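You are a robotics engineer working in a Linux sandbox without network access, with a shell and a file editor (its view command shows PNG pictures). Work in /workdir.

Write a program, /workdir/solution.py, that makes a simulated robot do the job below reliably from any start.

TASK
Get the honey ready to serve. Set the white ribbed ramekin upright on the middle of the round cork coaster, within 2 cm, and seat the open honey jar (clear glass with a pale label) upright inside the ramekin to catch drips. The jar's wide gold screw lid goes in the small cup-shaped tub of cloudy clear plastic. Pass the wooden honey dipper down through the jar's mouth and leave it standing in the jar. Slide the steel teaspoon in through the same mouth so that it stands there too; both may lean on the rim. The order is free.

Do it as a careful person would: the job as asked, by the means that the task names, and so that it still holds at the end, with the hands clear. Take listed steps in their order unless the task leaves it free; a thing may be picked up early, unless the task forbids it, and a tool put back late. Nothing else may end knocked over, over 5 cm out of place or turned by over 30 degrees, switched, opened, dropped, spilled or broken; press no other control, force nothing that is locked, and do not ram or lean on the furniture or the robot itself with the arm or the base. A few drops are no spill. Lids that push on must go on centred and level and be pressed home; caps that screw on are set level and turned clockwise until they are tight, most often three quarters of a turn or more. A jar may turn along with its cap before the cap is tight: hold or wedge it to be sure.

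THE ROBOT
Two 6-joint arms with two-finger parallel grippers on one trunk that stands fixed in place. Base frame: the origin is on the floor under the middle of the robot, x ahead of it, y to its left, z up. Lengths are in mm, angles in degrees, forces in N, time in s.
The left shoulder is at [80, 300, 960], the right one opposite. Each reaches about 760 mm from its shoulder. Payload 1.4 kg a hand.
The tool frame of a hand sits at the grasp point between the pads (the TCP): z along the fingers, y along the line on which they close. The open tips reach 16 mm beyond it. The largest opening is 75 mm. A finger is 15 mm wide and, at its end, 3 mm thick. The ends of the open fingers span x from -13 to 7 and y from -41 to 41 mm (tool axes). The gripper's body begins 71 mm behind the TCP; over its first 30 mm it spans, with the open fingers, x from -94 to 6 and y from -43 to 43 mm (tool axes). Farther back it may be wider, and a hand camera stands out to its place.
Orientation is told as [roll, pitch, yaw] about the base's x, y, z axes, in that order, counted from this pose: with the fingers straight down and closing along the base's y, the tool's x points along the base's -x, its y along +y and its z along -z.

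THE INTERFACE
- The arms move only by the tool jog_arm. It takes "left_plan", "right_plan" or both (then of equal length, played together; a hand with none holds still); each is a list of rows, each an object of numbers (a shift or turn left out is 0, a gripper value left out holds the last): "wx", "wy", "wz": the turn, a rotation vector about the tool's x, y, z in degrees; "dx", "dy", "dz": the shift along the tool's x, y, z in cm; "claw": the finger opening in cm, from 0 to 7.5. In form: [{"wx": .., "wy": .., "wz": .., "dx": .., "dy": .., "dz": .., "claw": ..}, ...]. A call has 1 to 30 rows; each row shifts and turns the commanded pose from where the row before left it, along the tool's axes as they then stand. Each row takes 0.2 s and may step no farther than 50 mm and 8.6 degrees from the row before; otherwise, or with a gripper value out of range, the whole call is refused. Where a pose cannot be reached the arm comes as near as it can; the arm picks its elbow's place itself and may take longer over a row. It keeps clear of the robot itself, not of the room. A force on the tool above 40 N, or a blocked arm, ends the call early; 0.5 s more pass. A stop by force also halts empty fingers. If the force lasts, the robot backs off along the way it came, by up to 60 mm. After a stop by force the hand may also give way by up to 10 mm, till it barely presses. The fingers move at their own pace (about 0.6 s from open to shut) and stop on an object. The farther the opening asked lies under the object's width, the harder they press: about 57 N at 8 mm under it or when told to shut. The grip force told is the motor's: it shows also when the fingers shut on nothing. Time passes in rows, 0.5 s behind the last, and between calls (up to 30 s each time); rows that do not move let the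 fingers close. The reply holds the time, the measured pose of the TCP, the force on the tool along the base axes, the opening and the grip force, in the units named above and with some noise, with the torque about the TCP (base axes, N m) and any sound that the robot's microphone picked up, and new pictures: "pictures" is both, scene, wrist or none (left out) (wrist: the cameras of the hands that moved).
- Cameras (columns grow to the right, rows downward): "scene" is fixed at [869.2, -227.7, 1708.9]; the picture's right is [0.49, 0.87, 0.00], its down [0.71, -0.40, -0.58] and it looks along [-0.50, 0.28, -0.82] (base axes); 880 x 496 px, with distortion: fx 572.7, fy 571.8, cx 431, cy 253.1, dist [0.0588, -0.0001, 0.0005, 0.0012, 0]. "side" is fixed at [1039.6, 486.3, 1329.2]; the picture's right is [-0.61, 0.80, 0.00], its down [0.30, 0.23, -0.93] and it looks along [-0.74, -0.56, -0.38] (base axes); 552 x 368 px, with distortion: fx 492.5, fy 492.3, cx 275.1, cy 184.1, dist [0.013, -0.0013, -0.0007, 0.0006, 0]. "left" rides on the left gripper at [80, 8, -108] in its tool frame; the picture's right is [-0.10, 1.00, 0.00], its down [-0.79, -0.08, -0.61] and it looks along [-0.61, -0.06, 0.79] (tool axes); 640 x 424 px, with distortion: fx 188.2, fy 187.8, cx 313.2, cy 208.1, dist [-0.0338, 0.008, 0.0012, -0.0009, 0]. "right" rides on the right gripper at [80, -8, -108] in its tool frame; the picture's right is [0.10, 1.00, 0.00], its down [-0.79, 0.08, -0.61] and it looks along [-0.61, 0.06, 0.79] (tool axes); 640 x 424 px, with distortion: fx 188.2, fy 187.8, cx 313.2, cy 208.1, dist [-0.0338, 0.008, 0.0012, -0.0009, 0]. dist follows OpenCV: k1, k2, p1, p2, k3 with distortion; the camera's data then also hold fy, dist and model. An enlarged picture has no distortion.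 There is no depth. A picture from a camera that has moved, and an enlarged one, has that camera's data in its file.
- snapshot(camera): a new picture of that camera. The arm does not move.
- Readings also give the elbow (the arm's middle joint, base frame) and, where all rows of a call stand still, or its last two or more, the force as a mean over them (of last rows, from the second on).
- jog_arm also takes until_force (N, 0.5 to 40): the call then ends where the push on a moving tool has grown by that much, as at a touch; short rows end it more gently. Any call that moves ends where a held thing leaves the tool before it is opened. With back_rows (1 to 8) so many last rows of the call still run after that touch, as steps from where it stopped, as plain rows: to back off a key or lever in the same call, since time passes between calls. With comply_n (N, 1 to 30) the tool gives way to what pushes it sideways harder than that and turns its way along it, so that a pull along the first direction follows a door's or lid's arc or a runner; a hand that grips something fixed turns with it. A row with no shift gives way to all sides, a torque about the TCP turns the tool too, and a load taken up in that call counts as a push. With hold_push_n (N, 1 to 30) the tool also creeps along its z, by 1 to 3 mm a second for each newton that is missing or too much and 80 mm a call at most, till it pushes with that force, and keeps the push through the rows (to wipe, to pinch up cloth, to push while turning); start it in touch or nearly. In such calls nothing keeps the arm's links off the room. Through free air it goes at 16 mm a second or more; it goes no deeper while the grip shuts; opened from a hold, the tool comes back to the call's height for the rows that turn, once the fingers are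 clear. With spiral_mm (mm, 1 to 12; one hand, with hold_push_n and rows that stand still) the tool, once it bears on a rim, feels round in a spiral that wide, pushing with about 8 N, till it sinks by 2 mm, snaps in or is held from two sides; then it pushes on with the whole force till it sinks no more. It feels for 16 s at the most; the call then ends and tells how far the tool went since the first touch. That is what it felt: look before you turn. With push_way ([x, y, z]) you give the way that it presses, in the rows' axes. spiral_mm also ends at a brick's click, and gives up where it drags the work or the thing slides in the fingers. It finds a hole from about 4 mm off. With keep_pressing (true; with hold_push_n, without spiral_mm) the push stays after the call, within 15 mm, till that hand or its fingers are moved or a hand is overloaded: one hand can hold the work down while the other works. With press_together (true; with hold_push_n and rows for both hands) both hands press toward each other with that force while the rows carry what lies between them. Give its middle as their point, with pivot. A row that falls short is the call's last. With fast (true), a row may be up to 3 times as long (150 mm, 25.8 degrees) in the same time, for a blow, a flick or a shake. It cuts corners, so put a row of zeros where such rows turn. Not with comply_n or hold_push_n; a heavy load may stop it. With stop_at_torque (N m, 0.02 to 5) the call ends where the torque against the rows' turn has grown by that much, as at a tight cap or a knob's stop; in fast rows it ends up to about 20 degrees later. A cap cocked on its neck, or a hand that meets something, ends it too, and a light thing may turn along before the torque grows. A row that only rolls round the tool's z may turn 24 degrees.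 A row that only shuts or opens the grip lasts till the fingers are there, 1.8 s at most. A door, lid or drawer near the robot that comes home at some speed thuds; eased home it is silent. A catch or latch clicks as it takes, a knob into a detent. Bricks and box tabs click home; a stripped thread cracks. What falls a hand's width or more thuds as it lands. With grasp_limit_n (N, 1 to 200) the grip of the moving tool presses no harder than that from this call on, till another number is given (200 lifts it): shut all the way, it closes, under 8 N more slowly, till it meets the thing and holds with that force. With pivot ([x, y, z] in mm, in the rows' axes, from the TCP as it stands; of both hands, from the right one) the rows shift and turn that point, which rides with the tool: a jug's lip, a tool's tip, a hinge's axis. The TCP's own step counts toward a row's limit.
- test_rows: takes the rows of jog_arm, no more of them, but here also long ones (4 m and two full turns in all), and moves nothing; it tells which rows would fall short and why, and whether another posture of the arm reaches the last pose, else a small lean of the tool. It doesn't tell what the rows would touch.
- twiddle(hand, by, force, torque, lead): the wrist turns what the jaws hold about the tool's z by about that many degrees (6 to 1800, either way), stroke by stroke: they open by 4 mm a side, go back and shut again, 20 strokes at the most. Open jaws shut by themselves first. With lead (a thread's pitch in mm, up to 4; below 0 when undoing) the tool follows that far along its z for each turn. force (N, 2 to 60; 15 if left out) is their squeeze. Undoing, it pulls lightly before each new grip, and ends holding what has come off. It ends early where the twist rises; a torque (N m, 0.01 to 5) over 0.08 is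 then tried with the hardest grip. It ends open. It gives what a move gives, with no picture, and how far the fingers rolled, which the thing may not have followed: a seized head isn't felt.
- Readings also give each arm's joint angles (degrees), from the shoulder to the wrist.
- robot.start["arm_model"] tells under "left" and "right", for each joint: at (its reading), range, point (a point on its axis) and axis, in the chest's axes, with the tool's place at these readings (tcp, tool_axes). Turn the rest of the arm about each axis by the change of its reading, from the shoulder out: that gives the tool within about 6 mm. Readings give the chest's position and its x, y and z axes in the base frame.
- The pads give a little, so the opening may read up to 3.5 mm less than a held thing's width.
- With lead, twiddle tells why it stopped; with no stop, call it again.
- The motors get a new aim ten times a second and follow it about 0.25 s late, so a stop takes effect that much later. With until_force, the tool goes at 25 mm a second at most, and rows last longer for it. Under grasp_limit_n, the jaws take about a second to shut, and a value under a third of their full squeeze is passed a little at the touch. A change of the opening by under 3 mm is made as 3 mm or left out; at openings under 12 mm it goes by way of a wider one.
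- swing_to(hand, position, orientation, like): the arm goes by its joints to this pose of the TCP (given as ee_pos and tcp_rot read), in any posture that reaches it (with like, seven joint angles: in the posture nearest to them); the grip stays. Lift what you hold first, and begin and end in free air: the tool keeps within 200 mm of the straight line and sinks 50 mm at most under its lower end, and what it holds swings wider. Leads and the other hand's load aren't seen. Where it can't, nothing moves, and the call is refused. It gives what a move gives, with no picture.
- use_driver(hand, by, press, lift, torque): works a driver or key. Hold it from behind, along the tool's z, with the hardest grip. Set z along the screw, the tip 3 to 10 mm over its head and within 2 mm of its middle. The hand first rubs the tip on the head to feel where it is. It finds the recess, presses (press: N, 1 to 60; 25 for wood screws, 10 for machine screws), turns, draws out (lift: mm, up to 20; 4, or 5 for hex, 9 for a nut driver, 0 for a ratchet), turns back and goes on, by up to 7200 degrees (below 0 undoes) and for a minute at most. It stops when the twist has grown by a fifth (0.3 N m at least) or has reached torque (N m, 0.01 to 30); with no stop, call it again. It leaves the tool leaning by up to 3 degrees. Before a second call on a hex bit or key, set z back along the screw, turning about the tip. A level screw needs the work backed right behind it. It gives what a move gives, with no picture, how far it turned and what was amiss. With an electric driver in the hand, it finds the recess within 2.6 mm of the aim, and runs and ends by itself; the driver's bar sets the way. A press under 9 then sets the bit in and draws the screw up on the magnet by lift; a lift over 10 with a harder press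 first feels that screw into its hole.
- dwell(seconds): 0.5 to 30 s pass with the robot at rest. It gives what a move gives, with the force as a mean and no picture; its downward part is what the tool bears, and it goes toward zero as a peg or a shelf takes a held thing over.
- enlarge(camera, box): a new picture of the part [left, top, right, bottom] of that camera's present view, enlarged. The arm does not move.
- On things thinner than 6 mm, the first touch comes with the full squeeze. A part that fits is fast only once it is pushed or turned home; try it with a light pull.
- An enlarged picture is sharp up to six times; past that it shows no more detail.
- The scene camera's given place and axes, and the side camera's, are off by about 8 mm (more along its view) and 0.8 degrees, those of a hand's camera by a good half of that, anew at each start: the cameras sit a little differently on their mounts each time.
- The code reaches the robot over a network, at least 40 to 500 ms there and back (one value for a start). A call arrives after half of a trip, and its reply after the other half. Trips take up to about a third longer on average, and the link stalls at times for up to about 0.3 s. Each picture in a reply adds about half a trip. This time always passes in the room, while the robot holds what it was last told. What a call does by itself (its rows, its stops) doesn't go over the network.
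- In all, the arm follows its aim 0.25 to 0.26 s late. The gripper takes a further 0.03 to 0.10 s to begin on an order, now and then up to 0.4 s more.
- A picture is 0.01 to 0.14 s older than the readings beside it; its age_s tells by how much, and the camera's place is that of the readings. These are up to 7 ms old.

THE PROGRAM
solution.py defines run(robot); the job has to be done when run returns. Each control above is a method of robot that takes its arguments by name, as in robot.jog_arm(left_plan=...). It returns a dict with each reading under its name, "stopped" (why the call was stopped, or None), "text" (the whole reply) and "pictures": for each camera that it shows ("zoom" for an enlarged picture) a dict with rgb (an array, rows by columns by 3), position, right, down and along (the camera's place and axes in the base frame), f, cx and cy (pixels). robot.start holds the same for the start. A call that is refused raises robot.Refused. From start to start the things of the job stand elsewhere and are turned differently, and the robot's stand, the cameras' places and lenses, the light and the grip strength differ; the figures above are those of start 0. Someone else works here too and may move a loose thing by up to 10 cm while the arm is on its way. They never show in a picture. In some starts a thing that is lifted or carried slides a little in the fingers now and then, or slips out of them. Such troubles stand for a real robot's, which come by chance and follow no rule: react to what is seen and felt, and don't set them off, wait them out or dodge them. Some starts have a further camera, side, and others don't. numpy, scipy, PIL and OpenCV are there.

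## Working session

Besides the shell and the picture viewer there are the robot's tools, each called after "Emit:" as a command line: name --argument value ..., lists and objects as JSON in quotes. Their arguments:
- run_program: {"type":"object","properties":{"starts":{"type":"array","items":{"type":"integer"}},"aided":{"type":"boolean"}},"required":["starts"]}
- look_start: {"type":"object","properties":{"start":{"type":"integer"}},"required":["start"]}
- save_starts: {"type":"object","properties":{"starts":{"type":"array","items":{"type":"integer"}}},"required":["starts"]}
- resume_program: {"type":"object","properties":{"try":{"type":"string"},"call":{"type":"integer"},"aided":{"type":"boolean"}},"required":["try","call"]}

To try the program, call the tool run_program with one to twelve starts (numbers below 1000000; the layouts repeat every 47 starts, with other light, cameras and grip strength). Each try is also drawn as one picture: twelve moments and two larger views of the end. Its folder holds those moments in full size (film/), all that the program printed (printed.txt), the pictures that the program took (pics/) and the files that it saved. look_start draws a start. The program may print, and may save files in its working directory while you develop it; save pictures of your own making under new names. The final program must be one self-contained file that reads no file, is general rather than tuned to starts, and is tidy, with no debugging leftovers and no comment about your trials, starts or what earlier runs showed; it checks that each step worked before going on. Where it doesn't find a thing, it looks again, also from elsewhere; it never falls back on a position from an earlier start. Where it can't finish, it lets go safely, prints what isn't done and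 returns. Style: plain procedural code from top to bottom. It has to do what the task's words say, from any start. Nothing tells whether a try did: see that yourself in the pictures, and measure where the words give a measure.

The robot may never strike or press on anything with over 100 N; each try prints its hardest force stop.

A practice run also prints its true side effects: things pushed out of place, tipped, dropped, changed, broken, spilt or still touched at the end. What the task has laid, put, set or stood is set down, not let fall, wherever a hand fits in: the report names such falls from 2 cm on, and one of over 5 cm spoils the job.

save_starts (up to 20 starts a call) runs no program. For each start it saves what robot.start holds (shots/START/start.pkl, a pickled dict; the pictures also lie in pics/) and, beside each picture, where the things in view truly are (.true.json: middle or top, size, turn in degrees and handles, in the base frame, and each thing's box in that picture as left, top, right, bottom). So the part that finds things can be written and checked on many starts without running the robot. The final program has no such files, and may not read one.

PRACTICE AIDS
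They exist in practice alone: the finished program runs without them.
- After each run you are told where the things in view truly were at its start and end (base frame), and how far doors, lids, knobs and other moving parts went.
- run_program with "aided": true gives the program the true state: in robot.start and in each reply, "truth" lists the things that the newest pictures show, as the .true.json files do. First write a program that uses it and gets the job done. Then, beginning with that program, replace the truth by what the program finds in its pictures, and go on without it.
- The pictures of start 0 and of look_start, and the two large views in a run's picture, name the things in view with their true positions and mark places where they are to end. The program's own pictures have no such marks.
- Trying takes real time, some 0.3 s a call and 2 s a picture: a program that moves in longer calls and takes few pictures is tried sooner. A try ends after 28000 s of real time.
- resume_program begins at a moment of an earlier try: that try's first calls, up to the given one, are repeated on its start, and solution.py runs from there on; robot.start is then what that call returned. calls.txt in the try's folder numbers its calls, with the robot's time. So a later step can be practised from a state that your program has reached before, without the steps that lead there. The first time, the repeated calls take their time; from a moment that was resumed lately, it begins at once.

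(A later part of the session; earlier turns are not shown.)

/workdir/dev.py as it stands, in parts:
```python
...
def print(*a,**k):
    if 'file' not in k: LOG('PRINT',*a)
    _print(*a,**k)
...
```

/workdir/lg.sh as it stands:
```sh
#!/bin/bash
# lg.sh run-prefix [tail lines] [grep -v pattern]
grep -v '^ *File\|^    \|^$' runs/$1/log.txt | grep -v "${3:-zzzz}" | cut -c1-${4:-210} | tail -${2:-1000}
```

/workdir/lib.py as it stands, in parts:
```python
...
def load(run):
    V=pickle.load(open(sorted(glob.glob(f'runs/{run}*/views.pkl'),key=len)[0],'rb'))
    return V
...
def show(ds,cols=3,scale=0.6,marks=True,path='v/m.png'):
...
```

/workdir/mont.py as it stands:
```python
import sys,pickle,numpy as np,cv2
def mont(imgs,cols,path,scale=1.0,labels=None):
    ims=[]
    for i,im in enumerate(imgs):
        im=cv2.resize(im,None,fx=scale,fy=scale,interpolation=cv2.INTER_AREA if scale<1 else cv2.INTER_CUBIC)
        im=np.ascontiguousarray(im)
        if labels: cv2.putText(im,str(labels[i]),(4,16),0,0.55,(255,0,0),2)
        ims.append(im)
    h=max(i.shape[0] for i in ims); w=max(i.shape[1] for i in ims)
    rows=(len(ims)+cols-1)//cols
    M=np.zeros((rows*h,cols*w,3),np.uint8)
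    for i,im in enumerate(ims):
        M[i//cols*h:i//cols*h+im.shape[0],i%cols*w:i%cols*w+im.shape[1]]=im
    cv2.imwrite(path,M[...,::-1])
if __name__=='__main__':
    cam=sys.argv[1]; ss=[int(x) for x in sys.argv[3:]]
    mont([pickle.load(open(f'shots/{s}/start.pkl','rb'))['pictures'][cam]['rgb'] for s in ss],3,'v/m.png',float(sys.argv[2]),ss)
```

Emit:
run_program --starts '[1,8,10,11,13,15,16,17,18,19,21,26]' --aided true

```text
start 1: the program ran to its end; ended at 593 s after 533 calls; force stops 0; side effects: none; picture: runs/026_start1/film.png
truly, at the start (base frame, mm): ramekin middle [651.0, -302.0, 923.0], turned -146.0 degrees; coaster middle [726.0, -164.0, 903.0], turned 175.0 degrees; honey jar middle [528.0, -119.0, 948.0], turned 70.0 degrees; lid middle [560.0, 10.0, 907.0], turned -90.0 degrees; clear plastic tub middle [715.0, -20.0, 936.0], turned -36.0 degrees; honey dipper middle [521.0, -264.0, 912.0], turned -87.0 degrees; honey jar top [528.0, -119.0, 904.0], turned 70.0 degrees; teaspoon middle [635.0, 255.0, 907.0], turned 35.0 degrees; parsley sprig middle [762.0, -478.0, 909.0], turned 94.0 degrees; parsley sprig middle [812.0, -435.0, 909.0], turned 86.0 degrees
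truly, at the end (base frame, mm): ramekin middle [736.0, -160.0, 929.0], turned -159.0 degrees; coaster middle [726.0, -164.0, 903.0], turned 175.0 degrees; honey jar middle [739.0, -160.0, 962.0], turned 58.0 degrees; lid middle [715.0, -20.0, 920.0], turned -96.0 degrees; clear plastic tub middle [715.0, -20.0, 936.0], turned -36.0 degrees; honey dipper middle [732.0, -150.0, 985.0], turned -85.0 degrees; honey jar top [739.0, -160.0, 918.0], turned 58.0 degrees; teaspoon middle [733.0, -161.0, 979.0], turned -4.0 degrees
Not done: the spoon is not at the jar.

start 8: the program ran to its end; ended at 374 s after 364 calls; force stops 0; side effects: none; picture: runs/026_start8/film.png
truly, at the start (base frame, mm): ramekin middle [566.0, -163.0, 923.0], turned 6.0 degrees; coaster middle [563.0, -30.0, 903.0], turned 86.0 degrees; honey jar middle [443.0, -41.0, 948.0], turned 21.0 degrees; lid middle [460.0, 110.0, 907.0], turned -90.0 degrees; clear plastic tub middle [604.0, 92.0, 936.0], turned 127.0 degrees; honey dipper middle [465.0, -170.0, 912.0], turned 69.0 degrees; honey jar top [443.0, -41.0, 904.0], turned 21.0 degrees; teaspoon middle [463.0, 220.0, 907.0], turned -28.0 degrees; parsley sprig middle [662.0, -378.0, 909.0], turned 94.0 degrees; parsley sprig middle [712.0, -335.0, 909.0], turned 86.0 degrees
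truly, at the end (base frame, mm): ramekin middle [568.0, -27.0, 929.0], turned 15.0 degrees; coaster middle [563.0, -30.0, 903.0], turned 86.0 degrees; honey jar middle [571.0, -28.0, 962.0], turned 33.0 degrees; lid middle [604.0, 92.0, 917.0], turned -90.0 degrees; clear plastic tub middle [604.0, 92.0, 936.0], turned 127.0 degrees; honey dipper middle [565.0, -20.0, 985.0], turned -93.0 degrees; honey jar top [571.0, -28.0, 918.0], turned 33.0 degrees; teaspoon middle [564.0, -31.0, 980.0], turned -8.0 degrees

start 10: the program ran to its end; ended at 653 s after 493 calls; force stops 0; side effects: none; picture: runs/026_start10/film.png
truly, at the start (base frame, mm): ramekin middle [608.0, -207.0, 923.0], turned -140.0 degrees; coaster middle [610.0, -75.0, 903.0], turned -96.0 degrees; honey jar middle [493.0, -55.0, 948.0], turned -44.0 degrees; lid middle [460.0, 110.0, 907.0], turned -90.0 degrees; clear plastic tub middle [602.0, 242.0, 936.0], turned -144.0 degrees; honey dipper middle [394.0, -75.0, 912.0], turned -95.0 degrees; honey jar top [493.0, -55.0, 904.0], turned -44.0 degrees; teaspoon middle [463.0, 232.0, 907.0], turned 103.0 degrees; parsley sprig middle [662.0, -378.0, 909.0], turned 94.0 degrees; parsley sprig middle [712.0, -335.0, 909.0], turned 86.0 degrees
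truly, at the end (base frame, mm): ramekin middle [612.0, -70.0, 929.0], turned -137.0 degrees; coaster middle [610.0, -75.0, 903.0], turned -96.0 degrees; honey jar middle [610.0, -69.0, 962.0], turned -48.0 degrees; lid middle [602.0, 243.0, 911.0], turned -67.0 degrees; clear plastic tub middle [602.0, 242.0, 936.0], turned -144.0 degrees; honey dipper middle [612.0, -64.0, 982.0], turned -168.0 degrees; honey jar top [610.0, -69.0, 918.0], turned -48.0 degrees; teaspoon middle [604.0, -85.0, 987.0], turned 10.0 degrees
Trying again: the dipper is no longer where it was.
Trying again: the spoon cannot be brought to its place as it is held.

start 11: the program ran to its end; ended at 532 s after 536 calls; force stops 0; side effects: none; picture: runs/026_start11/film.png
truly, at the start (base frame, mm): ramekin middle [534.0, -119.0, 923.0], turned 118.0 degrees; coaster middle [620.0, 36.0, 903.0], turned -13.0 degrees; honey jar middle [495.0, 36.0, 948.0], turned 117.0 degrees; lid middle [460.0, 160.0, 907.0], turned -90.0 degrees; clear plastic tub middle [567.0, 163.0, 936.0], turned 178.0 degrees; honey dipper middle [450.0, -100.0, 912.0], turned -90.0 degrees; honey jar top [495.0, 36.0, 904.0], turned 117.0 degrees; teaspoon middle [614.0, 307.0, 907.0], turned -143.0 degrees; parsley sprig middle [662.0, -328.0, 909.0], turned 94.0 degrees; parsley sprig middle [712.0, -285.0, 909.0], turned 86.0 degrees
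truly, at the end (base frame, mm): ramekin middle [635.0, 33.0, 929.0], turned 122.0 degrees; coaster middle [621.0, 36.0, 903.0], turned -13.0 degrees; honey jar middle [638.0, 33.0, 962.0], turned 118.0 degrees; lid middle [567.0, 163.0, 911.0], turned -82.0 degrees; clear plastic tub middle [567.0, 163.0, 936.0], turned 178.0 degrees; honey dipper middle [644.0, 37.0, 984.0], turned -88.0 degrees; honey jar top [638.0, 33.0, 918.0], turned 118.0 degrees; teaspoon middle [642.0, 33.0, 980.0], turned -165.0 degrees
Trying again: the fingers missed the spoon.
Not done: the spoon is not at the jar.

start 13: the program ran to its end; ended at 556 s after 549 calls; force stops 0; side effects: none; picture: runs/026_start13/film.png
truly, at the start (base frame, mm): ramekin middle [563.0, -205.0, 923.0], turned -88.0 degrees; coaster middle [603.0, -25.0, 903.0], turned 118.0 degrees; honey jar middle [464.0, -43.0, 948.0], turned -23.0 degrees; lid middle [460.0, 110.0, 907.0], turned -90.0 degrees; clear plastic tub middle [533.0, 217.0, 936.0], turned 39.0 degrees; honey dipper middle [448.0, -211.0, 912.0], turned -102.0 degrees; honey jar top [464.0, -43.0, 904.0], turned -23.0 degrees; teaspoon middle [405.0, 276.0, 907.0], turned -69.0 degrees; parsley sprig middle [662.0, -378.0, 909.0], turned 94.0 degrees; parsley sprig middle [712.0, -335.0, 909.0], turned 86.0 degrees
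truly, at the end (base frame, mm): ramekin middle [607.0, -24.0, 929.0], turned -74.0 degrees; coaster middle [603.0, -25.0, 903.0], turned 118.0 degrees; honey jar middle [610.0, -23.0, 962.0], turned -41.0 degrees; lid middle [533.0, 217.0, 911.0], turned -67.0 degrees; clear plastic tub middle [533.0, 217.0, 936.0], turned 39.0 degrees; honey dipper middle [614.0, -18.0, 984.0], turned -119.0 degrees; honey jar top [610.0, -23.0, 918.0], turned -41.0 degrees; teaspoon middle [458.0, 260.0, 907.0], turned -104.0 degrees
Trying again: the ramekin is no longer where it was.
Trying again: the ramekin is no longer where it was.
Trying again: the ramekin has moved.
Trying again: the spoon cannot be brought to its place as it is held.
Trying again: the left arm stopped: stopped in row 14 (left hand): the held thing left the tool; the commanded pose is now the measured one.

start 15: the program ran to its end; ended at 445 s after 421 calls; force stops 0; side effects: none; picture: runs/026_start15/film.png
truly, at the start (base frame, mm): ramekin middle [598.0, -151.0, 923.0], turned -27.0 degrees; coaster middle [600.0, 53.0, 903.0], turned -46.0 degrees; honey jar middle [447.0, -106.0, 948.0], turned -44.0 degrees; lid middle [460.0, 110.0, 907.0], turned -90.0 degrees; clear plastic tub middle [617.0, 199.0, 936.0], turned 104.0 degrees; honey dipper middle [441.0, -233.0, 912.0], turned 24.0 degrees; honey jar top [447.0, -106.0, 904.0], turned -44.0 degrees; teaspoon middle [523.0, 348.0, 907.0], turned 151.0 degrees; parsley sprig middle [662.0, -378.0, 909.0], turned 94.0 degrees; parsley sprig middle [712.0, -335.0, 909.0], turned 86.0 degrees
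truly, at the end (base frame, mm): ramekin middle [605.0, 55.0, 929.0], turned -52.0 degrees; coaster middle [600.0, 53.0, 903.0], turned -46.0 degrees; honey jar middle [607.0, 54.0, 962.0], turned -32.0 degrees; lid middle [617.0, 199.0, 911.0], turned -76.0 degrees; clear plastic tub middle [617.0, 199.0, 936.0], turned 104.0 degrees; honey dipper middle [597.0, 63.0, 985.0], turned -71.0 degrees; honey jar top [607.0, 54.0, 918.0], turned -32.0 degrees; teaspoon middle [601.0, 53.0, 980.0], turned -16.0 degrees

start 16: the program ran to its end; ended at 558 s after 509 calls; force stops 0; side effects: none; picture: runs/026_start16/film.png
truly, at the start (base frame, mm): ramekin middle [600.0, -173.0, 923.0], turned 33.0 degrees; coaster middle [610.0, -40.0, 903.0], turned -90.0 degrees; honey jar middle [442.0, -4.0, 948.0], turned 128.0 degrees; lid middle [460.0, 110.0, 907.0], turned -90.0 degrees; clear plastic tub middle [594.0, 93.0, 936.0], turned 6.0 degrees; honey dipper middle [400.0, -150.0, 912.0], turned -108.0 degrees; honey jar top [442.0, -4.0, 904.0], turned 128.0 degrees; teaspoon middle [460.0, 331.0, 907.0], turned 52.0 degrees; parsley sprig middle [662.0, -378.0, 909.0], turned 94.0 degrees; parsley sprig middle [712.0, -335.0, 909.0], turned 86.0 degrees
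truly, at the end (base frame, mm): ramekin middle [610.0, -44.0, 929.0], turned 45.0 degrees; coaster middle [610.0, -40.0, 903.0], turned -90.0 degrees; honey jar middle [611.0, -46.0, 962.0], turned 115.0 degrees; lid middle [594.0, 93.0, 916.0], turned -83.0 degrees; clear plastic tub middle [594.0, 93.0, 936.0], turned 6.0 degrees; honey dipper middle [614.0, -46.0, 982.0], turned -168.0 degrees; honey jar top [611.0, -46.0, 918.0], turned 115.0 degrees; teaspoon middle [607.0, -44.0, 980.0], turned -62.0 degrees
Trying again: the spoon cannot be brought to its place as it is held.
While drawing back: the right arm stopped: stopped in row 29 (right hand): the held thing left the tool; the commanded pose is now the measured one.
Not done: the spoon is not at the jar.

start 17: the program ran to its end; ended at 519 s after 485 calls; force stops 0; side effects: none; picture: runs/026_start17/film.png
truly, at the start (base frame, mm): ramekin middle [548.0, -165.0, 923.0], turned 135.0 degrees; coaster middle [610.0, 30.0, 903.0], turned -7.0 degrees; honey jar middle [475.0, -30.0, 948.0], turned -87.0 degrees; lid middle [460.0, 110.0, 907.0], turned -90.0 degrees; clear plastic tub middle [581.0, 229.0, 936.0], turned 149.0 degrees; honey dipper middle [453.0, -259.0, 912.0], turned 174.0 degrees; honey jar top [475.0, -30.0, 904.0], turned -87.0 degrees; teaspoon middle [491.0, 355.0, 907.0], turned 2.0 degrees; parsley sprig middle [662.0, -378.0, 909.0], turned 94.0 degrees; parsley sprig middle [712.0, -335.0, 909.0], turned 86.0 degrees
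truly, at the end (base frame, mm): ramekin middle [617.0, 28.0, 929.0], turned 171.0 degrees; coaster middle [610.0, 30.0, 903.0], turned -7.0 degrees; honey jar middle [620.0, 29.0, 962.0], turned -76.0 degrees; lid middle [580.0, 229.0, 916.0], turned -72.0 degrees; clear plastic tub middle [580.0, 229.0, 936.0], turned 150.0 degrees; honey dipper middle [619.0, 39.0, 986.0], turned -111.0 degrees; honey jar top [620.0, 29.0, 918.0], turned -76.0 degrees; teaspoon middle [640.0, 24.0, 988.0], turned 46.0 degrees
Trying again: the ramekin cannot be brought to its place as it is held.
Trying again: the spoon has moved.
Trying again: the fingers missed the spoon.

start 18: the program ran to its end; ended at 613 s after 446 calls; force stops 0; side effects: none; picture: runs/026_start18/film.png
truly, at the start (base frame, mm): ramekin middle [606.0, -205.0, 923.0], turned -138.0 degrees; coaster middle [605.0, -35.0, 903.0], turned 108.0 degrees; honey jar middle [457.0, -16.0, 948.0], turned -7.0 degrees; lid middle [460.0, 110.0, 907.0], turned -90.0 degrees; clear plastic tub middle [583.0, 182.0, 936.0], turned -40.0 degrees; honey dipper middle [482.0, -172.0, 912.0], turned 93.0 degrees; honey jar top [457.0, -16.0, 904.0], turned -7.0 degrees; teaspoon middle [580.0, 315.0, 907.0], turned 134.0 degrees; parsley sprig middle [662.0, -378.0, 909.0], turned 94.0 degrees; parsley sprig middle [712.0, -335.0, 909.0], turned 86.0 degrees
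truly, at the end (base frame, mm): ramekin middle [611.0, -34.0, 929.0], turned -141.0 degrees; coaster middle [605.0, -35.0, 903.0], turned 108.0 degrees; honey jar middle [611.0, -35.0, 962.0], turned -19.0 degrees; lid middle [583.0, 182.0, 916.0], turned -79.0 degrees; clear plastic tub middle [583.0, 182.0, 936.0], turned -40.0 degrees; honey dipper middle [611.0, -27.0, 984.0], turned -100.0 degrees; honey jar top [611.0, -35.0, 918.0], turned -19.0 degrees; teaspoon middle [580.0, 315.0, 907.0], turned 134.0 degrees
Trying again: the spoon is no longer where it was.
Trying again: the spoon is no longer where it was.
Not done: the spoon is not at the jar.

start 19: the program ran to its end; ended at 503 s after 484 calls; force stops 0; side effects: none; picture: runs/026_start19/film.png
truly, at the start (base frame, mm): ramekin middle [565.0, -215.0, 923.0], turned 36.0 degrees; coaster middle [595.0, -65.0, 903.0], turned 125.0 degrees; honey jar middle [461.0, -40.0, 948.0], turned 169.0 degrees; lid middle [460.0, 110.0, 907.0], turned -90.0 degrees; clear plastic tub middle [603.0, 197.0, 936.0], turned 55.0 degrees; honey dipper middle [468.0, -259.0, 912.0], turned 85.0 degrees; honey jar top [461.0, -40.0, 904.0], turned 169.0 degrees; teaspoon middle [609.0, 309.0, 907.0], turned -16.0 degrees; parsley sprig middle [662.0, -378.0, 909.0], turned 94.0 degrees; parsley sprig middle [712.0, -335.0, 909.0], turned 86.0 degrees
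truly, at the end (base frame, mm): ramekin middle [594.0, -66.0, 929.0], turned 47.0 degrees; coaster middle [595.0, -65.0, 903.0], turned 125.0 degrees; honey jar middle [594.0, -69.0, 962.0], turned 156.0 degrees; lid middle [603.0, 197.0, 911.0], turned -74.0 degrees; clear plastic tub middle [603.0, 197.0, 936.0], turned 55.0 degrees; honey dipper middle [600.0, -64.0, 985.0], turned -178.0 degrees; honey jar top [594.0, -69.0, 918.0], turned 156.0 degrees; teaspoon middle [593.0, -65.0, 980.0], turned -93.0 degrees
Trying again: the fingers missed the spoon.
Trying again: the spoon cannot be brought to its place as it is held.
Trying again: the spoon cannot be brought to its place as it is held.

start 21: the program ran to its end; ended at 669 s after 591 calls; force stops 0; side effects: none; picture: runs/026_start21/film.png
truly, at the start (base frame, mm): ramekin middle [637.0, -191.0, 923.0], turned -178.0 degrees; coaster middle [686.0, -67.0, 903.0], turned 109.0 degrees; honey jar middle [515.0, -8.0, 948.0], turned 89.0 degrees; lid middle [560.0, 110.0, 907.0], turned -90.0 degrees; clear plastic tub middle [708.0, 96.0, 936.0], turned -180.0 degrees; honey dipper middle [594.0, -58.0, 912.0], turned -90.0 degrees; honey jar top [515.0, -8.0, 904.0], turned 89.0 degrees; teaspoon middle [692.0, 249.0, 907.0], turned 57.0 degrees; parsley sprig middle [762.0, -378.0, 909.0], turned 94.0 degrees; parsley sprig middle [812.0, -335.0, 909.0], turned 86.0 degrees
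truly, at the end (base frame, mm): ramekin middle [689.0, -66.0, 929.0], turned -180.0 degrees; coaster middle [686.0, -67.0, 903.0], turned 109.0 degrees; honey jar middle [689.0, -69.0, 962.0], turned 72.0 degrees; lid middle [709.0, 96.0, 911.0], turned -104.0 degrees; clear plastic tub middle [709.0, 96.0, 936.0], turned -179.0 degrees; honey dipper middle [691.0, -62.0, 985.0], turned -111.0 degrees; honey jar top [689.0, -69.0, 918.0], turned 72.0 degrees; teaspoon middle [599.0, -112.0, 907.0], turned -50.0 degrees
Trying again: the dipper is no longer where it was.
Trying again: the spoon cannot be brought to its place as it is held.
Trying again: the fingers missed the spoon.
Trying again: the fingers missed the spoon.
Trying again: the fingers missed the spoon.
Not done: the spoon is not at the jar.

start 26: the program ran to its end; ended at 689 s after 617 calls; force stops 0; side effects: none; picture: runs/026_start26/film.png
truly, at the start (base frame, mm): ramekin middle [635.0, -176.0, 923.0], turned -162.0 degrees; coaster middle [691.0, 72.0, 903.0], turned 78.0 degrees; honey jar middle [519.0, -1.0, 948.0], turned 8.0 degrees; lid middle [560.0, 110.0, 907.0], turned -90.0 degrees; clear plastic tub middle [726.0, 244.0, 936.0], turned 82.0 degrees; honey dipper middle [514.0, -241.0, 912.0], turned 72.0 degrees; honey jar top [519.0, -1.0, 904.0], turned 8.0 degrees; teaspoon middle [522.0, 287.0, 907.0], turned 86.0 degrees; parsley sprig middle [762.0, -378.0, 909.0], turned 94.0 degrees; parsley sprig middle [812.0, -335.0, 909.0], turned 86.0 degrees
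truly, at the end (base frame, mm): ramekin middle [698.0, 71.0, 929.0], turned -129.0 degrees; coaster middle [691.0, 72.0, 903.0], turned 78.0 degrees; honey jar middle [701.0, 70.0, 962.0], turned 18.0 degrees; lid middle [726.0, 244.0, 920.0], turned -85.0 degrees; clear plastic tub middle [726.0, 244.0, 936.0], turned 81.0 degrees; honey dipper middle [525.0, 61.0, 912.0], turned 60.0 degrees; honey jar top [701.0, 70.0, 918.0], turned 18.0 degrees; teaspoon middle [522.0, 287.0, 907.0], turned 86.0 degrees
Trying again: the ramekin is no longer where it was.
Trying again: the fingers missed the ramekin.
Trying again: the fingers missed the ramekin.
Trying again: the ramekin cannot be brought to its place as it is held.
While drawing back: row 1 steps farther than a row can; nothing moved.
While drawing back: row 1 steps farther than a row can; nothing moved.
Not done: the jar is not at the ramekin.
Not done: the dipper is not at the jar.
Not done: the spoon is not at the jar.
```

```bash
cd /workdir; X='settle\|steps\|look_at scene\|look_at side\|seat\|falsehome\|home lid\|search.*True'; ./lg.sh 026_start26 400 "$X" 170 | grep -v 'search tub\|search coa' | head -90
```

```text
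[ 23   35] look_round left je [ 1.6 -0.4  1.4  1.5 -0.3 -2.5] fs [-2.8  0.8  4.7] n 3 coa[-1.1  4.6] dip[-4.5  3.4] lid[-1.9  8.3] ram[-1.9  3.1] jar[-4.1  6.6] spo[0.5 8
[ 31   55] look_round right je [ 0.2  2.1 -1.8 -0.4  1.3 -2.9] fs [-9.5  2.8  8.6] n 6 coa[1.9 5.2] dip[-0.2  3.5] lid[1.9 8.9] ram[1.9 3.2] jar[0.3 5.2] spo[4.  8.8] tub
[ 40   55] PLAN lid left cost 4.04 tilt 40.0 held [-6.   0.  18.1] stop None
[ 41   60]  fingers 75 -> 75.0 0.1
[ 44   66] look_at left lid lid0.62 moved 0.56 err [-0.6  9.8  0. ]
[ 53   75]  touch 7 at 4.97 miss [-1.1  0.  -5. ] F [ 2.6 -1.4  8. ]
[ 54   77]  fingers 0 -> 58.2 17.6
[ 55   79]  way_in tip [ 0.  0. 81.] axis [-40.5  -4.3  91.4] way [  0.   0. 100.]
[ 61   87]  line_up 14.21 score 0.54 pre [-4.  11.1  7.1] relerr [-2.3  0.7 -0.6] tilt 26.44 24
[ 66   90]  line_up 1.3 score 0.46 pre [-0.8  1.1 -1.7] relerr [-0.1  1.9 -1.2] tilt 24.08 21
[ 71   97]  fingers 75 -> 75.0 0.0
[ 83  103] PLAN ramekin right cost 21.32 tilt 45.0 held [  0. -41.  39.] stop [580. -90.]
[ 84  109]  fingers 34 -> 33.8 0.1
[ 87  115] look_at right ramekin ram0.30 moved None err [-88.1  19.4  -0. ]
[ 90  117] look_at right ramekin ram0.23 moved None err [-88.1  19.4  -0. ]
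[ 90  117] PRINT Trying again: the ramekin is no longer where it was.
[101  122] PLAN ramekin right cost 33.35 tilt 57.0 held [  0. -41.  39.] stop [580. -90.]
[102  128]  fingers 34 -> 33.8 0.1
[106  135] look_at right ramekin ram0.62 moved 3.81 err [ 2.4  4.  -0. ]
[112  143]  fingers 0 -> 7.5 47.8
[123  158]  touch 6 at 10.66 miss [ -4.3  -1.9 -10.7] F [2.1 0.  2.5]
[125  160]  fingers 34 -> 33.9 0.0
[138  168] PLAN ramekin left cost 10.43 tilt 57.0 held [  0. -41.  39.] stop None
[139  173]  fingers 34 -> 34.4 0.0
[143  182] look_at left ramekin ram0.56 moved 14.1 err [15.   1.4  0. ]
[146  184] look_at left ramekin ram0.52 moved 5.24 err [15.   6.2  0. ]
[150  190]  fingers 0 -> 11.0 39.3
[150  190] PRINT Trying again: the fingers missed the ramekin.
[151  191]  fingers 34 -> 33.9 0.1
[163  200] PLAN ramekin left cost 11.06 tilt 57.0 held [  0. -41.  39.] stop None
[164  205]  fingers 34 -> 33.9 0.0
[168  214] look_at left ramekin ram0.57 moved 18.47 err [19.2 -4.   0. ]
[171  216] look_at left ramekin ram0.50 moved 4.6 err [18.3  0.9  0. ]
[179  226]  fingers 0 -> 11.0 41.6
[179  226] PRINT Trying again: the fingers missed the ramekin.
[180  227]  fingers 34 -> 33.9 0.0
[192  236] PLAN ramekin left cost 13.8 tilt 57.0 held [  0. -41.  39.] stop None
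[193  241]  fingers 34 -> 33.9 0.0
[197  250] look_at left ramekin ram0.54 moved 20.85 err [15.5 -2.  -0. ]
[201  253] look_at left ramekin ram0.49 moved 5.41 err [13.2  3.8 -0. ]
[205  259]  fingers 0 -> 10.7 46.1
[209  263]  way_in tip [0. 0. 6.] axis [  0.   0. 100.] way [  0.   0. 100.]
[220  277]  line_up 12.51 score 0.63 pre [ 2.6  9.6 -2.5] relerr [ 0.1  0.4 -0.5] tilt 7.99 8
[232  289]  line_up 7.1 score 0.62 pre [ 7.2 -2.3 -0.1] relerr [-0.3 -0.9 -0.8] tilt 4.96 4
[244  302]  line_up 3.71 score 0.58 pre [2.1 0.5 4.9] relerr [-0.3 -1.5 -1.8] tilt 4.21 4
[250  307]  line_up 4.12 score 0.61 pre [-2.5 -2.8 -2.1] relerr [-0.3 -1.  -0.7] tilt 6.75 6
[259  319] PRINT Trying again: the ramekin cannot be brought to its place as it is held.
[271  336]  touch 5 at 4.84 miss [ 0.2  0.6 -4.8] F [ 9.  -9.  -1.2]
[273  338]  fingers 34 -> 34.2 0.0
[288  349] PLAN ramekin right cost 24.54 tilt 54.0 held [ 0. 41. 39.] stop [550. 120.]
[289  354]  fingers 34 -> 33.9 0.0
[292  360] look_at right ramekin ram0.82 moved 1.09 err [ 1.2  5.9 -0. ]
[298  367]  fingers 0 -> 7.2 48.4
[310  384]  touch 7 at 5.82 miss [-4.3 -4.8 -5.8] F [5.9 5.9 2.9]
[312  386]  fingers 34 -> 33.9 0.0
[325  395] PLAN ramekin left cost 9.29 tilt 57.0 held [ 0. 41. 39.] stop None
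[326  400]  fingers 34 -> 34.2 0.0
[329  406] look_at left ramekin ram0.67 moved 8.5 err [-9.1 13.7  0. ]
[332  408] look_at left ramekin ram0.69 moved 1.83 err [-8.6 15.9  0. ]
[337  415]  fingers 0 -> 9.3 48.3
[339  417]  way_in tip [0. 0. 6.] axis [  0.   0. 100.] way [  0.   0. 100.]
[347  424]  line_up 11.57 score 0.71 pre [-3.4  9.8  6. ] relerr [ 0.1  0.3 -0.5] tilt 1.77 1
[352  428]  line_up 4.61 score 0.67 pre [ 0.2  3.7 -0.4] relerr [-0.5 -0.5 -1. ] tilt 1.19 0
[356  430]  line_up 1.1 score 0.69 pre [ 0.5  0.2 -1.1] relerr [-0.3 -0.3 -1.1] tilt 1.06 0
[363  438]  touch 6 at 0.62 miss [-1.5  0.  -0.6] F [ 6.4 -1.9 -0.1]
[365  440]  fingers 34 -> 34.2 0.1
[376  447] home ramekin True 0.78 relerr [ 0.6  3.4 -0. ] true rel [ 4.  0. 26.] 0
[380  447] home jar False 0.17 relerr  true rel [-176.  -73.   19.] 0
[380  447] PLAN jar left cost 1.89 tilt 72.0 held [ 0.   0.  89.7] stop None
[381  453]  fingers 75 -> 74.9 0.1
[384  459] look_at left jar jar0.51 moved 6.12 err [0.7 4.2 0. ]
[388  467]  fingers 0 -> 52.8 32.8
[391  470]  way_in tip [0. 0. 8.] axis [  0.   0. 100.] way [  0.   0. 100.]
[399  479]  line_up 4.8 score 0.54 pre [1.7 1.3 4. ] relerr [-0.7  0.8 -0.1] tilt 4.04 3
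[403  482]  line_up 1.98 score 0.45 pre [-0.3 -1.4  1.4] relerr [0.7 0.2 0. ] tilt 0.62 1
[415  495]  touch 11 at 0.14 miss [-5.7  1.9 -0.1] F [ 9.  -3.4  0.8]
[417  497]  fingers 75 -> 74.6 0.0
[427  505] home jar True 0.58 relerr [ 0.9 -5.9  0. ] true rel [ 3. -1. 33.] 0
[433  505] home dipper False -0.01 relerr  true rel [-187. -311.  -50.] 0
[437  505] home spoon False 0.01 relerr  true rel [-179.  217.  -55.] 0
[437  505] PLAN dipper right cost 14.69 tilt 33.3 held [ -9.5   0.  -50.5] stop [520.  60.]
[438  514]  fingers 28 -> 28.0 0.1
[441  518] look_at right dipper dip0.85 moved 2.92 err [-1.5  0.5 -3.7]
[451  529]  touch 9 at -1.35 miss [-0.3  0.   1.3] F [ 4.7 -2.2  9.6]
[452  530]  fingers 0 -> 7.7 45.5
[454  532]  in_hand 0.5 change [0. 0. 0. 0. 0. 0.] err [ 4.4 -2.  -1.7] tilt 86.74 1 w 7.7
[462  544]  touch 6 at 2.19 miss [-1.2 -1.2 -2.2] F [1.4 0.3 3.2]
[464  546]  fingers 28 -> 27.5 0.1
[473  553] home jar False 0.57 relerr  true rel [ 3. -1. 33.] 0
[478  553] search jar scene False ['jar0.19'] 
```

```bash
cd /workdir; X='settle\|steps\|look_at scene\|look_at side\|seat\|falsehome\|home lid\|search.*True'; ./lg.sh 026_start26 400 "$X" 170 | grep -v 'search tub\|search coa' | tail -n +91 | grep -v 'search jar' | head -40; grep -n -B12 -m1 'While drawing' runs/026_start26/log.txt | cut -c1-200; python3 - <<'E'
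from lib import *
V=load('026_start26')
ds=[d for d in V if d['who']=='look_round'][:6]+[d for d in V if d['call'] in (143,146,168,171,329,332)]
show(ds,4,0.55)
E
```

```text
[480  553] home jar False 0.57 relerr  true rel [ 3. -1. 33.] 0
[482  553] home ramekin True 0.44 relerr [-0.2  0.3 -0. ] true rel [ 7. -1. 26.] 0
[506  579] look_round left je [ 1.1 -0.5  1.   2.4  0.  -1.9] fs [-2.4  0.9  4.1] n 16 coa[-1.6  3.9] dip[-3.   4.8] lid[-0.   4.2] spo[-1.6  7.2] tub[-1.4  6.9] ram[0.1 
[525  600] look_round right je [-0.4  0.2 -0.1  0.7  2.3 -4. ] fs [-9.5  2.8  8.6] n 10 coa[-2.1  3.4] dip[-2.   2.3] lid[-0.   4.2] spo[-2.2  6.3] tub[-2.   6.1] ram[0.1
[547  622] look_round left je [ 1.  -0.8  1.8  1.6  0.2 -3.8] fs [-2.4  0.9  4. ] n 18 coa[-1.7  2.8] dip[-0.9  4. ] lid[-0.   4.2] spo[-1.6  5.6] tub[-1.5  5.5] ram[0.1 
[569  646] look_round right je [-0.4  0.3 -0.3  0.8  2.1 -3.7] fs [-9.5  2.8  8.6] n 12 coa[-1.8  2.2] dip[-1.4  3.2] lid[-0.   4.2] spo[-1.4  5. ] tub[-1.6  4.8] ram[0.1
[592  667] look_round left je [ 0.9 -1.   1.9  1.9  0.6 -5.5] fs [-2.4  0.9  4.1] n 19 coa[-2.   3.6] dip[-2.5  2.4] lid[-0.   4.2] spo[-1.7  5.2] tub[-2.   5.7] ram[0.1 
[615  688] look_round right je [-0.5  0.5 -0.7  0.9  2.4 -4.1] fs [-9.5  2.8  8.6] n 15 coa[-1.1  4. ] dip[-1.5  1.8] lid[-0.   4.2] spo[-1.1  5.3] tub[-1.3  6. ] ram[0.1
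[615  688] PRINT Not done: the jar is not at the ramekin.
[615  688] PRINT Not done: the dipper is not at the jar.
[615  688] PRINT Not done: the spoon is not at the jar.
[615  688] END real 940.46 pics 281
128-[220  277]  line_up 12.51 score 0.63 pre [ 2.6  9.6 -2.5] relerr [ 0.1  0.4 -0.5] tilt 7.99 8
129-[229  289]  settle 9 miss [ 1.5 -0.3 -7.9] trim [-1.8 -7.5 -6.4]
130-[232  289]   seat sc 1.42[-1.  1.] ri 1.45[ 2. -1.] si 1.32[-1. -1.]
131-[232  289]  line_up 7.1 score 0.62 pre [ 7.2 -2.3 -0.1] relerr [-0.3 -0.9 -0.8] tilt 4.96 4
132-[241  302]  settle 9 miss [ 2.  -0.7  9. ] trim [ -0.5 -12.8  -9.8]
133-[244  302]   seat sc 1.43[-1.  1.] ri 1.44[ 2. -0.] si 1.35[-1. -1.]
134-[244  302]  line_up 3.71 score 0.58 pre [2.1 0.5 4.9] relerr [-0.3 -1.5 -1.8] tilt 4.21 4
135-[247  307]  settle 3 miss [ 1.6 -0.4 -2. ] trim [ -2.2 -13.5  -8.3]
136-[250  307]   seat sc 1.42[-1.  1.] ri 1.42[ 2. -1.] si 1.38[-1. -1.]
137-[250  307]  line_up 4.12 score 0.61 pre [-2.5 -2.8 -2.1] relerr [-0.3 -1.  -0.7] tilt 6.75 6
138-[259  319]  settle 9 miss [ 5.2 -2.  12.2] trim [ -1.5 -18.1  -9.7]
139-[259  319] PRINT Trying again: the ramekin cannot be brought to its place as it is held.
140:[259  319] PRINT While drawing back: row 1 steps farther than a row can; nothing moved.
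```

View /workdir/v/m.png

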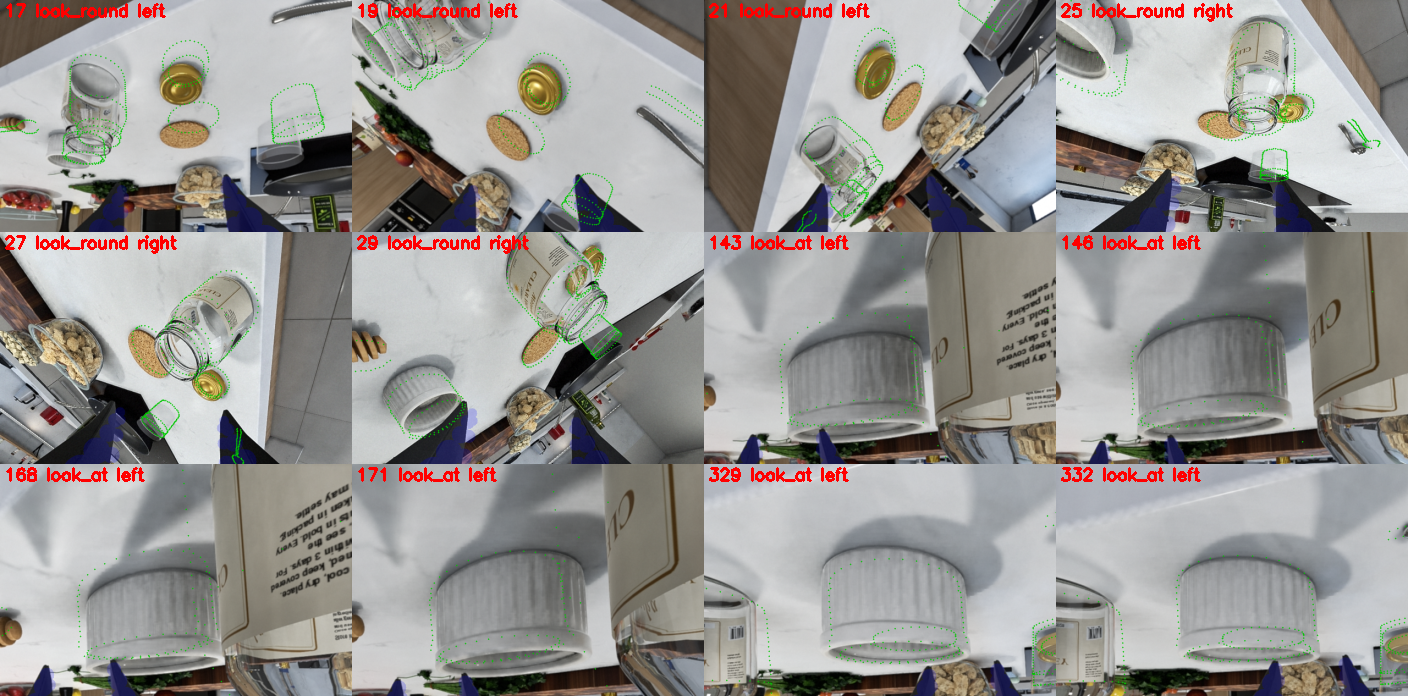

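```bash
cd /workdir; sed -n '140,150p' runs/026_start26/log.txt | cut -c1-200; python3 - <<'E'
from lib import *
Q=pickle.load(open('runs/026_start26/q.pkl','rb'))
for q in Q:
    if 206<=q[0]<=266 and q[0]%3==0 or 258<=q[0]<=262: print(q[0],q[1],'aim',q[3].round(1),'trim',q[5].round(1),'got-aim',(q[6]-q[3]).round(1),q[7])
E
```

```text
[259  319] PRINT While drawing back: row 1 steps farther than a row can; nothing moved.
[266  330]  settle 6 miss [-0.1  0.7  2.9] trim [ 0.1 -0.   0.1]
[271  336]  touch 5 at 4.84 miss [ 0.2  0.6 -4.8] F [ 9.  -9.  -1.2]
[271  336]    steps [[0.2 0.8 61.1] [0.4 -0.1 56.7] [-0.9 -0.9 52.5] [0.2 0.6 50.0]]
[273  338]  fingers 34 -> 34.2 0.0
[277  342]  settle 4 miss [ 0.8 -0.7 -1.7] trim [2.3 1.3 1.6]
[277  342] PRINT While drawing back: row 1 steps farther than a row can; nothing moved.
[282  349] look_at scene dipper dip0.71 moved 1.81 err [-0.1  3.8 -3.7]
[283  349] look_at scene spoon spo0.84 moved 0.67 err [ 3.6  8.2 -0. ]
[284  349] look_at scene jar jar0.75 moved 0.8 err [0.3 5.6 0. ]
[285  349] look_at scene ramekin ram0.73 moved 6.77 err [ 1.4  4.3 -0. ]
207 left aim [-40.8  63.1  27.8  29.3  -1.5   4.5] trim [ 0.  -0.5 -0.7 -0.7 -0.   0.1] got-aim [-0.   1.7 -1.5  2.1  0.2 -0.1] 1
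213 left aim [-21.7  56.8  37.5  26.8 -12.5  11.7] trim [-0.  -0.9 -1.1 -1.1 -0.   0.3] got-aim [-0.  -0.4 -0.6  0.1 -0.  -0.2] 1
216 left aim [-21.7  56.4  39.6  25.1 -12.5  11.7] trim [-0.  -0.7 -1.  -1.2 -0.   0.3] got-aim [ 0.   0.8 -1.   1.3 -0.   0.1] 1
222 left aim [-22.3  63.1  24.1  40.9  -8.6  16.1] trim [-0.  -0.  -2.3 -2.6 -0.1  0.5] got-aim [ 0.1  0.1  1.9 -0.5 -0.2  0.2] 2
225 left aim [-22.3  63.1  24.1  40.9  -8.6  16.1] trim [-0.  -0.6 -5.3 -5.5 -0.1  0.5] got-aim [-0.1  0.8  2.4 -3.4  0.1  0.3] 2
228 left aim [-22.3  63.1  24.1  40.9  -8.6  16.1] trim [ 0.  -1.5 -7.  -6.2 -0.1  0.3] got-aim [-0.   0.3  1.9 -3.5 -0.1  0.3] 2
234 left aim [-22.1  63.2  24.1  42.4  -9.   16.5] trim [ 0.1 -1.2 -8.4 -7.6 -0.1  0.4] got-aim [-0.  -0.6  1.9 -5.5 -0.1 -0.2] 3
237 left aim [-22.1  63.2  24.1  42.4  -9.   16.5] trim [  0.1  -0.4 -10.4  -9.    0.    0.5] got-aim [ 0.1  1.   1.9 -6.5 -0.3  0.3] 3
240 left aim [-22.1  63.2  24.1  42.4  -9.   16.5] trim [  0.   -0.6 -12.3  -9.7   0.1   0.3] got-aim [ 0.1  0.1  1.9 -6.6 -0.3  0.3] 3
246 left aim [-22.5  63.2  24.1  41.3  -7.3  17.6] trim [ -0.1  -1.4 -13.1  -9.    0.2   0.3] got-aim [-0.1  1.1  1.9 -7.2  0.1 -0.3] 3
252 left aim [-22.2  63.1  24.1  42.7  -8.9  16.3] trim [  0.   -1.6 -14.1  -8.9   0.    0.5] got-aim [-0.1 -0.9  3.3 -7.4  0.2 -0.1] 3
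255 left aim [-22.2  63.1  24.1  42.7  -8.9  16.3] trim [  0.1  -0.6 -15.5  -9.5  -0.    0.6] got-aim [-0.  -0.4  1.9 -7.3 -0.2 -0.1] 3
258 left aim [-22.2  63.1  24.1  42.7  -8.9  16.3] trim [  0.1  -1.4 -17.4  -9.5   0.1   0.7] got-aim [ 0.1 -0.1  2.8 -7.2 -0.2  0. ] 3
259 left aim [-22.2  63.1  24.1  42.7  -8.9  16.3] trim [  0.1  -1.5 -18.1  -9.7   0.1   0.8] got-aim [ 0.   0.1  3.  -7.3 -0.1  0. ] 3
260 left aim [-40.8  63.1  27.8  29.3  -1.5   4.5] trim [0. 0. 0. 0. 0. 0.] got-aim [ 0.1 -2.4  3.6 -2.5  0.7  1.6] 25
261 left aim [-40.8  63.1  27.8  29.3  -1.5   4.5] trim [0. 0. 0. 0. 0. 0.] got-aim [ 0.1 -2.2  3.  -2.2  0.7  1.6] 1
262 left aim [-40.8  63.1  27.8  29.3  -1.5   4.5] trim [-0.1  0.5  0.1 -0.  -0.2 -0.6] got-aim [ 0.  -1.1  1.2 -1.2  0.7  1. ] 1
264 left aim [-40.8  63.1  27.8  29.3  -1.5   4.5] trim [-0.2  1.   0.5  0.3 -0.7 -1.1] got-aim [-0.1  0.2  1.2 -0.7  0.4  0.4] 1
```

```bash
cd /workdir; X='settle\|steps\|look_at scene\|look_at side\|seat\|falsehome\|home \|search.*True\|fingers 2[68] \|fingers 34\|fingers 75\|look_round'; for s in 13 18 21; do echo == $s; ./lg.sh 026_start$s 400 "$X" 150 | awk '/PLAN spoon/{f=1} f' | head -48; done
```

```text
== 13
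[460  438] PLAN spoon left cost 3.44 tilt 10.0 held [ -8.3   0.  -47.1] stop None
[465  453] look_at left spoon spo0.74 moved 3.27 err [-5.4 -5.4 -0. ]
[474  462]  touch 8 at -0.94 miss [-0.7  0.3  0.9] F [ 1.8  2.  10.1]
[475  464]  fingers 0 -> 7.8 41.3
[477  466]  in_hand 0.85 change [ 6.  -1.3 -7.   1.5  4.9  0. ] err [-7.7  2.8  5.4] tilt 94.77 12 w 8.3
[477  466]  way_in tip [-19.3  12.2   4. ] axis [ -6.6   4.5 -99.7] way [ 18.2 -10.2 100. ]
[481  478]  in_hand 0.64 change [14.  -1.   4.4 -1.  17.7 -1.9] err [-5.1 -6.3  5. ] tilt 167.13 102 w 7.7
[484  478] PRINT Trying again: the spoon cannot be brought to its place as it is held.
[494  498]  touch 7 at 0.61 miss [-0.  -0.1 -0.6] F [-1.8  0.   5.7]
[509  510] PLAN spoon left cost 3.0 tilt 10.0 held [ -8.3   0.  -47.1] stop None
[514  524] look_at left spoon spo0.71 moved 4.7 err [-6.7 -2.8  0. ]
[525  534]  touch 8 at -0.77 miss [0.1 0.3 0.8] F [1.5 0.9 7.7]
[526  536]  fingers 0 -> 8.0 43.2
[528  538]  in_hand 0.63 change [ 1.6 -2.7  3.4  0.5 -2.3 -2.5] err [-5.5 -3.8 -1.2] tilt 87.57 2 w 8.0
[528  538]  way_in tip [-16.7  14.1   4. ] axis [ -5.2   6.  -99.7] way [ 17.4 -11.4 100. ]
[529  538] STOPPED stopped in row 14 (left hand): the held thing left the tool; the commanded pose is now the measured one
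[529  543] PRINT Trying again: the left arm stopped: stopped in row 14 (left hand): the held thing left the tool; the commanded pose is now the measur
[543  550] search spoon scene False ['spo0.51'] 
[549  550] END real 891.97 pics 286
== 18
[264  365] PLAN spoon left cost 14.79 tilt 21.48 held [-9.7  0.5 13.4] stop [460.   0.]
[268  385] look_at left spoon spo0.34 moved None err [-0.3  2.1 -0. ]
[273  390] look_at left spoon spo0.31 moved None err [-0.3  2.1 -0. ]
[273  390] PRINT Trying again: the spoon is no longer where it was.
[284  395] PLAN spoon left cost 14.97 tilt 21.48 held [-9.7  0.5 13.4] stop [460.   0.]
[288  411] look_at left spoon spo0.37 moved None err [0.4 1.2 0. ]
[291  415] look_at left spoon spo0.24 moved None err [0.4 1.2 0. ]
[291  415] PRINT Trying again: the spoon is no longer where it was.
[304  419] search spoon scene False ['spo0.26'] 
[317  438] search spoon left False ['spo0.13'] 
[323  445] search spoon left False ['spo0.00'] 
[330  454] search spoon left False ['spo0.70'] 
[339  466] search spoon right False ['spo0.26'] 
[346  474] search spoon right False ['spo0.34'] 
[353  482] search spoon right False ['spo0.06'] 
[362  497] search spoon left False ['spo0.50'] 
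[369  505] search spoon left False ['spo0.23'] 
[376  514] search spoon left False ['spo0.15'] 
[385  528] search spoon right False ['spo0.31'] 
[392  535] search spoon right False ['spo0.23'] 
[399  544] search spoon right False ['spo0.14'] 
[408  558] search spoon left False ['spo0.09'] 
[415  566] search spoon left False ['spo0.21'] 
[422  575] search spoon left False ['spo0.20'] 
[431  587] search spoon right False ['spo0.08'] 
[438  594] search spoon right False ['spo0.11'] 
[444  603] search spoon right False ['spo0.28'] 
[446  611] PRINT Not done: the spoon is not at the jar.
[446  611] END real 758.5 pics 245
== 21
[354  380] PLAN spoon left cost 36.8 tilt 45.59 held [ -7.1   2.5 -20.1] stop [550. -60.]
[359  396] look_at left spoon spo0.80 moved 7.08 err [-3.5  5.2  0. ]
[368  406]  touch 8 at 2.33 miss [ 0.   0.1 -2.3] F [ 6.  -1.7  4.7]
[369  408]  fingers 0 -> 1.8 36.9
[371  410]  in_hand 0.37 change [ 0. -0.  0.  0.  0.  0.] err [-4.5  5.7 -1.8] tilt 90.03 66 w 1.8
[380  424]  touch 6 at 8.04 miss [-6.2  4.5 -8. ] F [ 5.9 -2.1  5.1]
[394  434] PLAN spoon right cost 12.26 tilt 20.0 held [ -7.8   0.  -49.1] stop None
[398  446] look_at right spoon spo0.78 moved 2.13 err [-0.8  1.   0. ]
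[406  455]  touch 7 at 2.16 miss [ 0.  -0.4 -2.2] F [4.7 7.  5.7]
[407  457]  fingers 0 -> 8.1 35.9
[409  458]  in_hand 0.87 change [-1.4 -1.1 -1.1 -1.7  2.2  0.9] err [-2.1  2.4  1.6] tilt 92.27 2 w 8.1
[409  458] PRINT Trying again: the spoon cannot be brought to its place as it is held.
[418  468]  touch 7 at 0.57 miss [-3.2 -1.1 -0.6] F [5.5 5.6 3.9]
[432  478] PLAN spoon right cost 19.31 tilt 33.65 held [ -8.2  -1.9 -19. ] stop [ 580. -120.]
[436  491] look_at right spoon spo0.59 moved 3.5 err [-0.3  2.2  0. ]
[445  499]  touch 8 at 1.67 miss [-0.3 -0.4 -1.7] F [4.9 4.4 8.7]
[446  502]  fingers 0 -> 2.1 37.5
[448  503]  in_hand 0.49 change [0. 0. 0. 0. 0. 0.] err [-1.7  3.3 -2.7] tilt 90.44 70 w 2.1
[457  512]  touch 6 at 2.4 miss [-2.6 -1.8 -2.4] F [ 0.7 -0.4  1.9]
[471  523] PLAN spoon right cost 21.04 tilt 25.89 held [ -8.7  -3.2 -16.4] stop [ 580. -120.]
[476  538] look_at right spoon spo0.65 moved 1.17 err [-1.2  4.1 -0. ]
[484  546]  touch 7 at 1.86 miss [ 0.4  0.1 -1.9] F [-0.4  0.4  4.1]
[485  548]  fingers 0 -> 6.0 34.3
[487  549]  in_hand 0.79 change [  2.6   2.5 -19.3  37.4 -71.4   9.3] err [-6.9 22.5 -2.1] tilt 33.98 16 w 6.0
[495  558]  touch 6 at 2.85 miss [-3.5 -1.9 -2.8] F [-4.2  0.4  0. ]
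[509  569] PLAN spoon right cost 9.25 tilt 18.8 held [ -7.9  -3.3 -47.1] stop None
[513  581] look_at right spoon spo0.80 moved 6.31 err [-5.2  5.1  0. ]
[522  590]  touch 8 at 1.16 miss [ 0.3  0.3 -1.2] F [2.7 4.  8.6]
[523  591]  fingers 0 -> 0.7 0.2
[523  591] PRINT Trying again: the fingers missed the spoon.
[536  600] PLAN spoon right cost 9.55 tilt 18.8 held [ -7.9  -3.3 -47.1] stop None
[540  612] look_at right spoon spo0.85 moved 1.78 err [-2.  3.  0.]
[551  623]  touch 8 at 1.36 miss [-0.2 -0.1 -1.4] F [4.  4.  9.8]
[552  624]  fingers 0 -> 0.0 45.6
[552  624] PRINT Trying again: the fingers missed the spoon.
[565  634] PLAN spoon right cost 9.99 tilt 18.8 held [ -7.9  -3.3 -47.1] stop None
[569  646] look_at right spoon spo0.78 moved 5.34 err [-5.2  4.9  0. ]
[577  654]  touch 7 at 2.64 miss [-0.2 -0.8 -2.6] F [3.7 3.7 4.7]
[578  656]  fingers 0 -> 0.0 18.5
[578  656] PRINT Trying again: the fingers missed the spoon.
[591  665] PRINT Not done: the spoon is not at the jar.
[591  665] END real 905.23 pics 210
```

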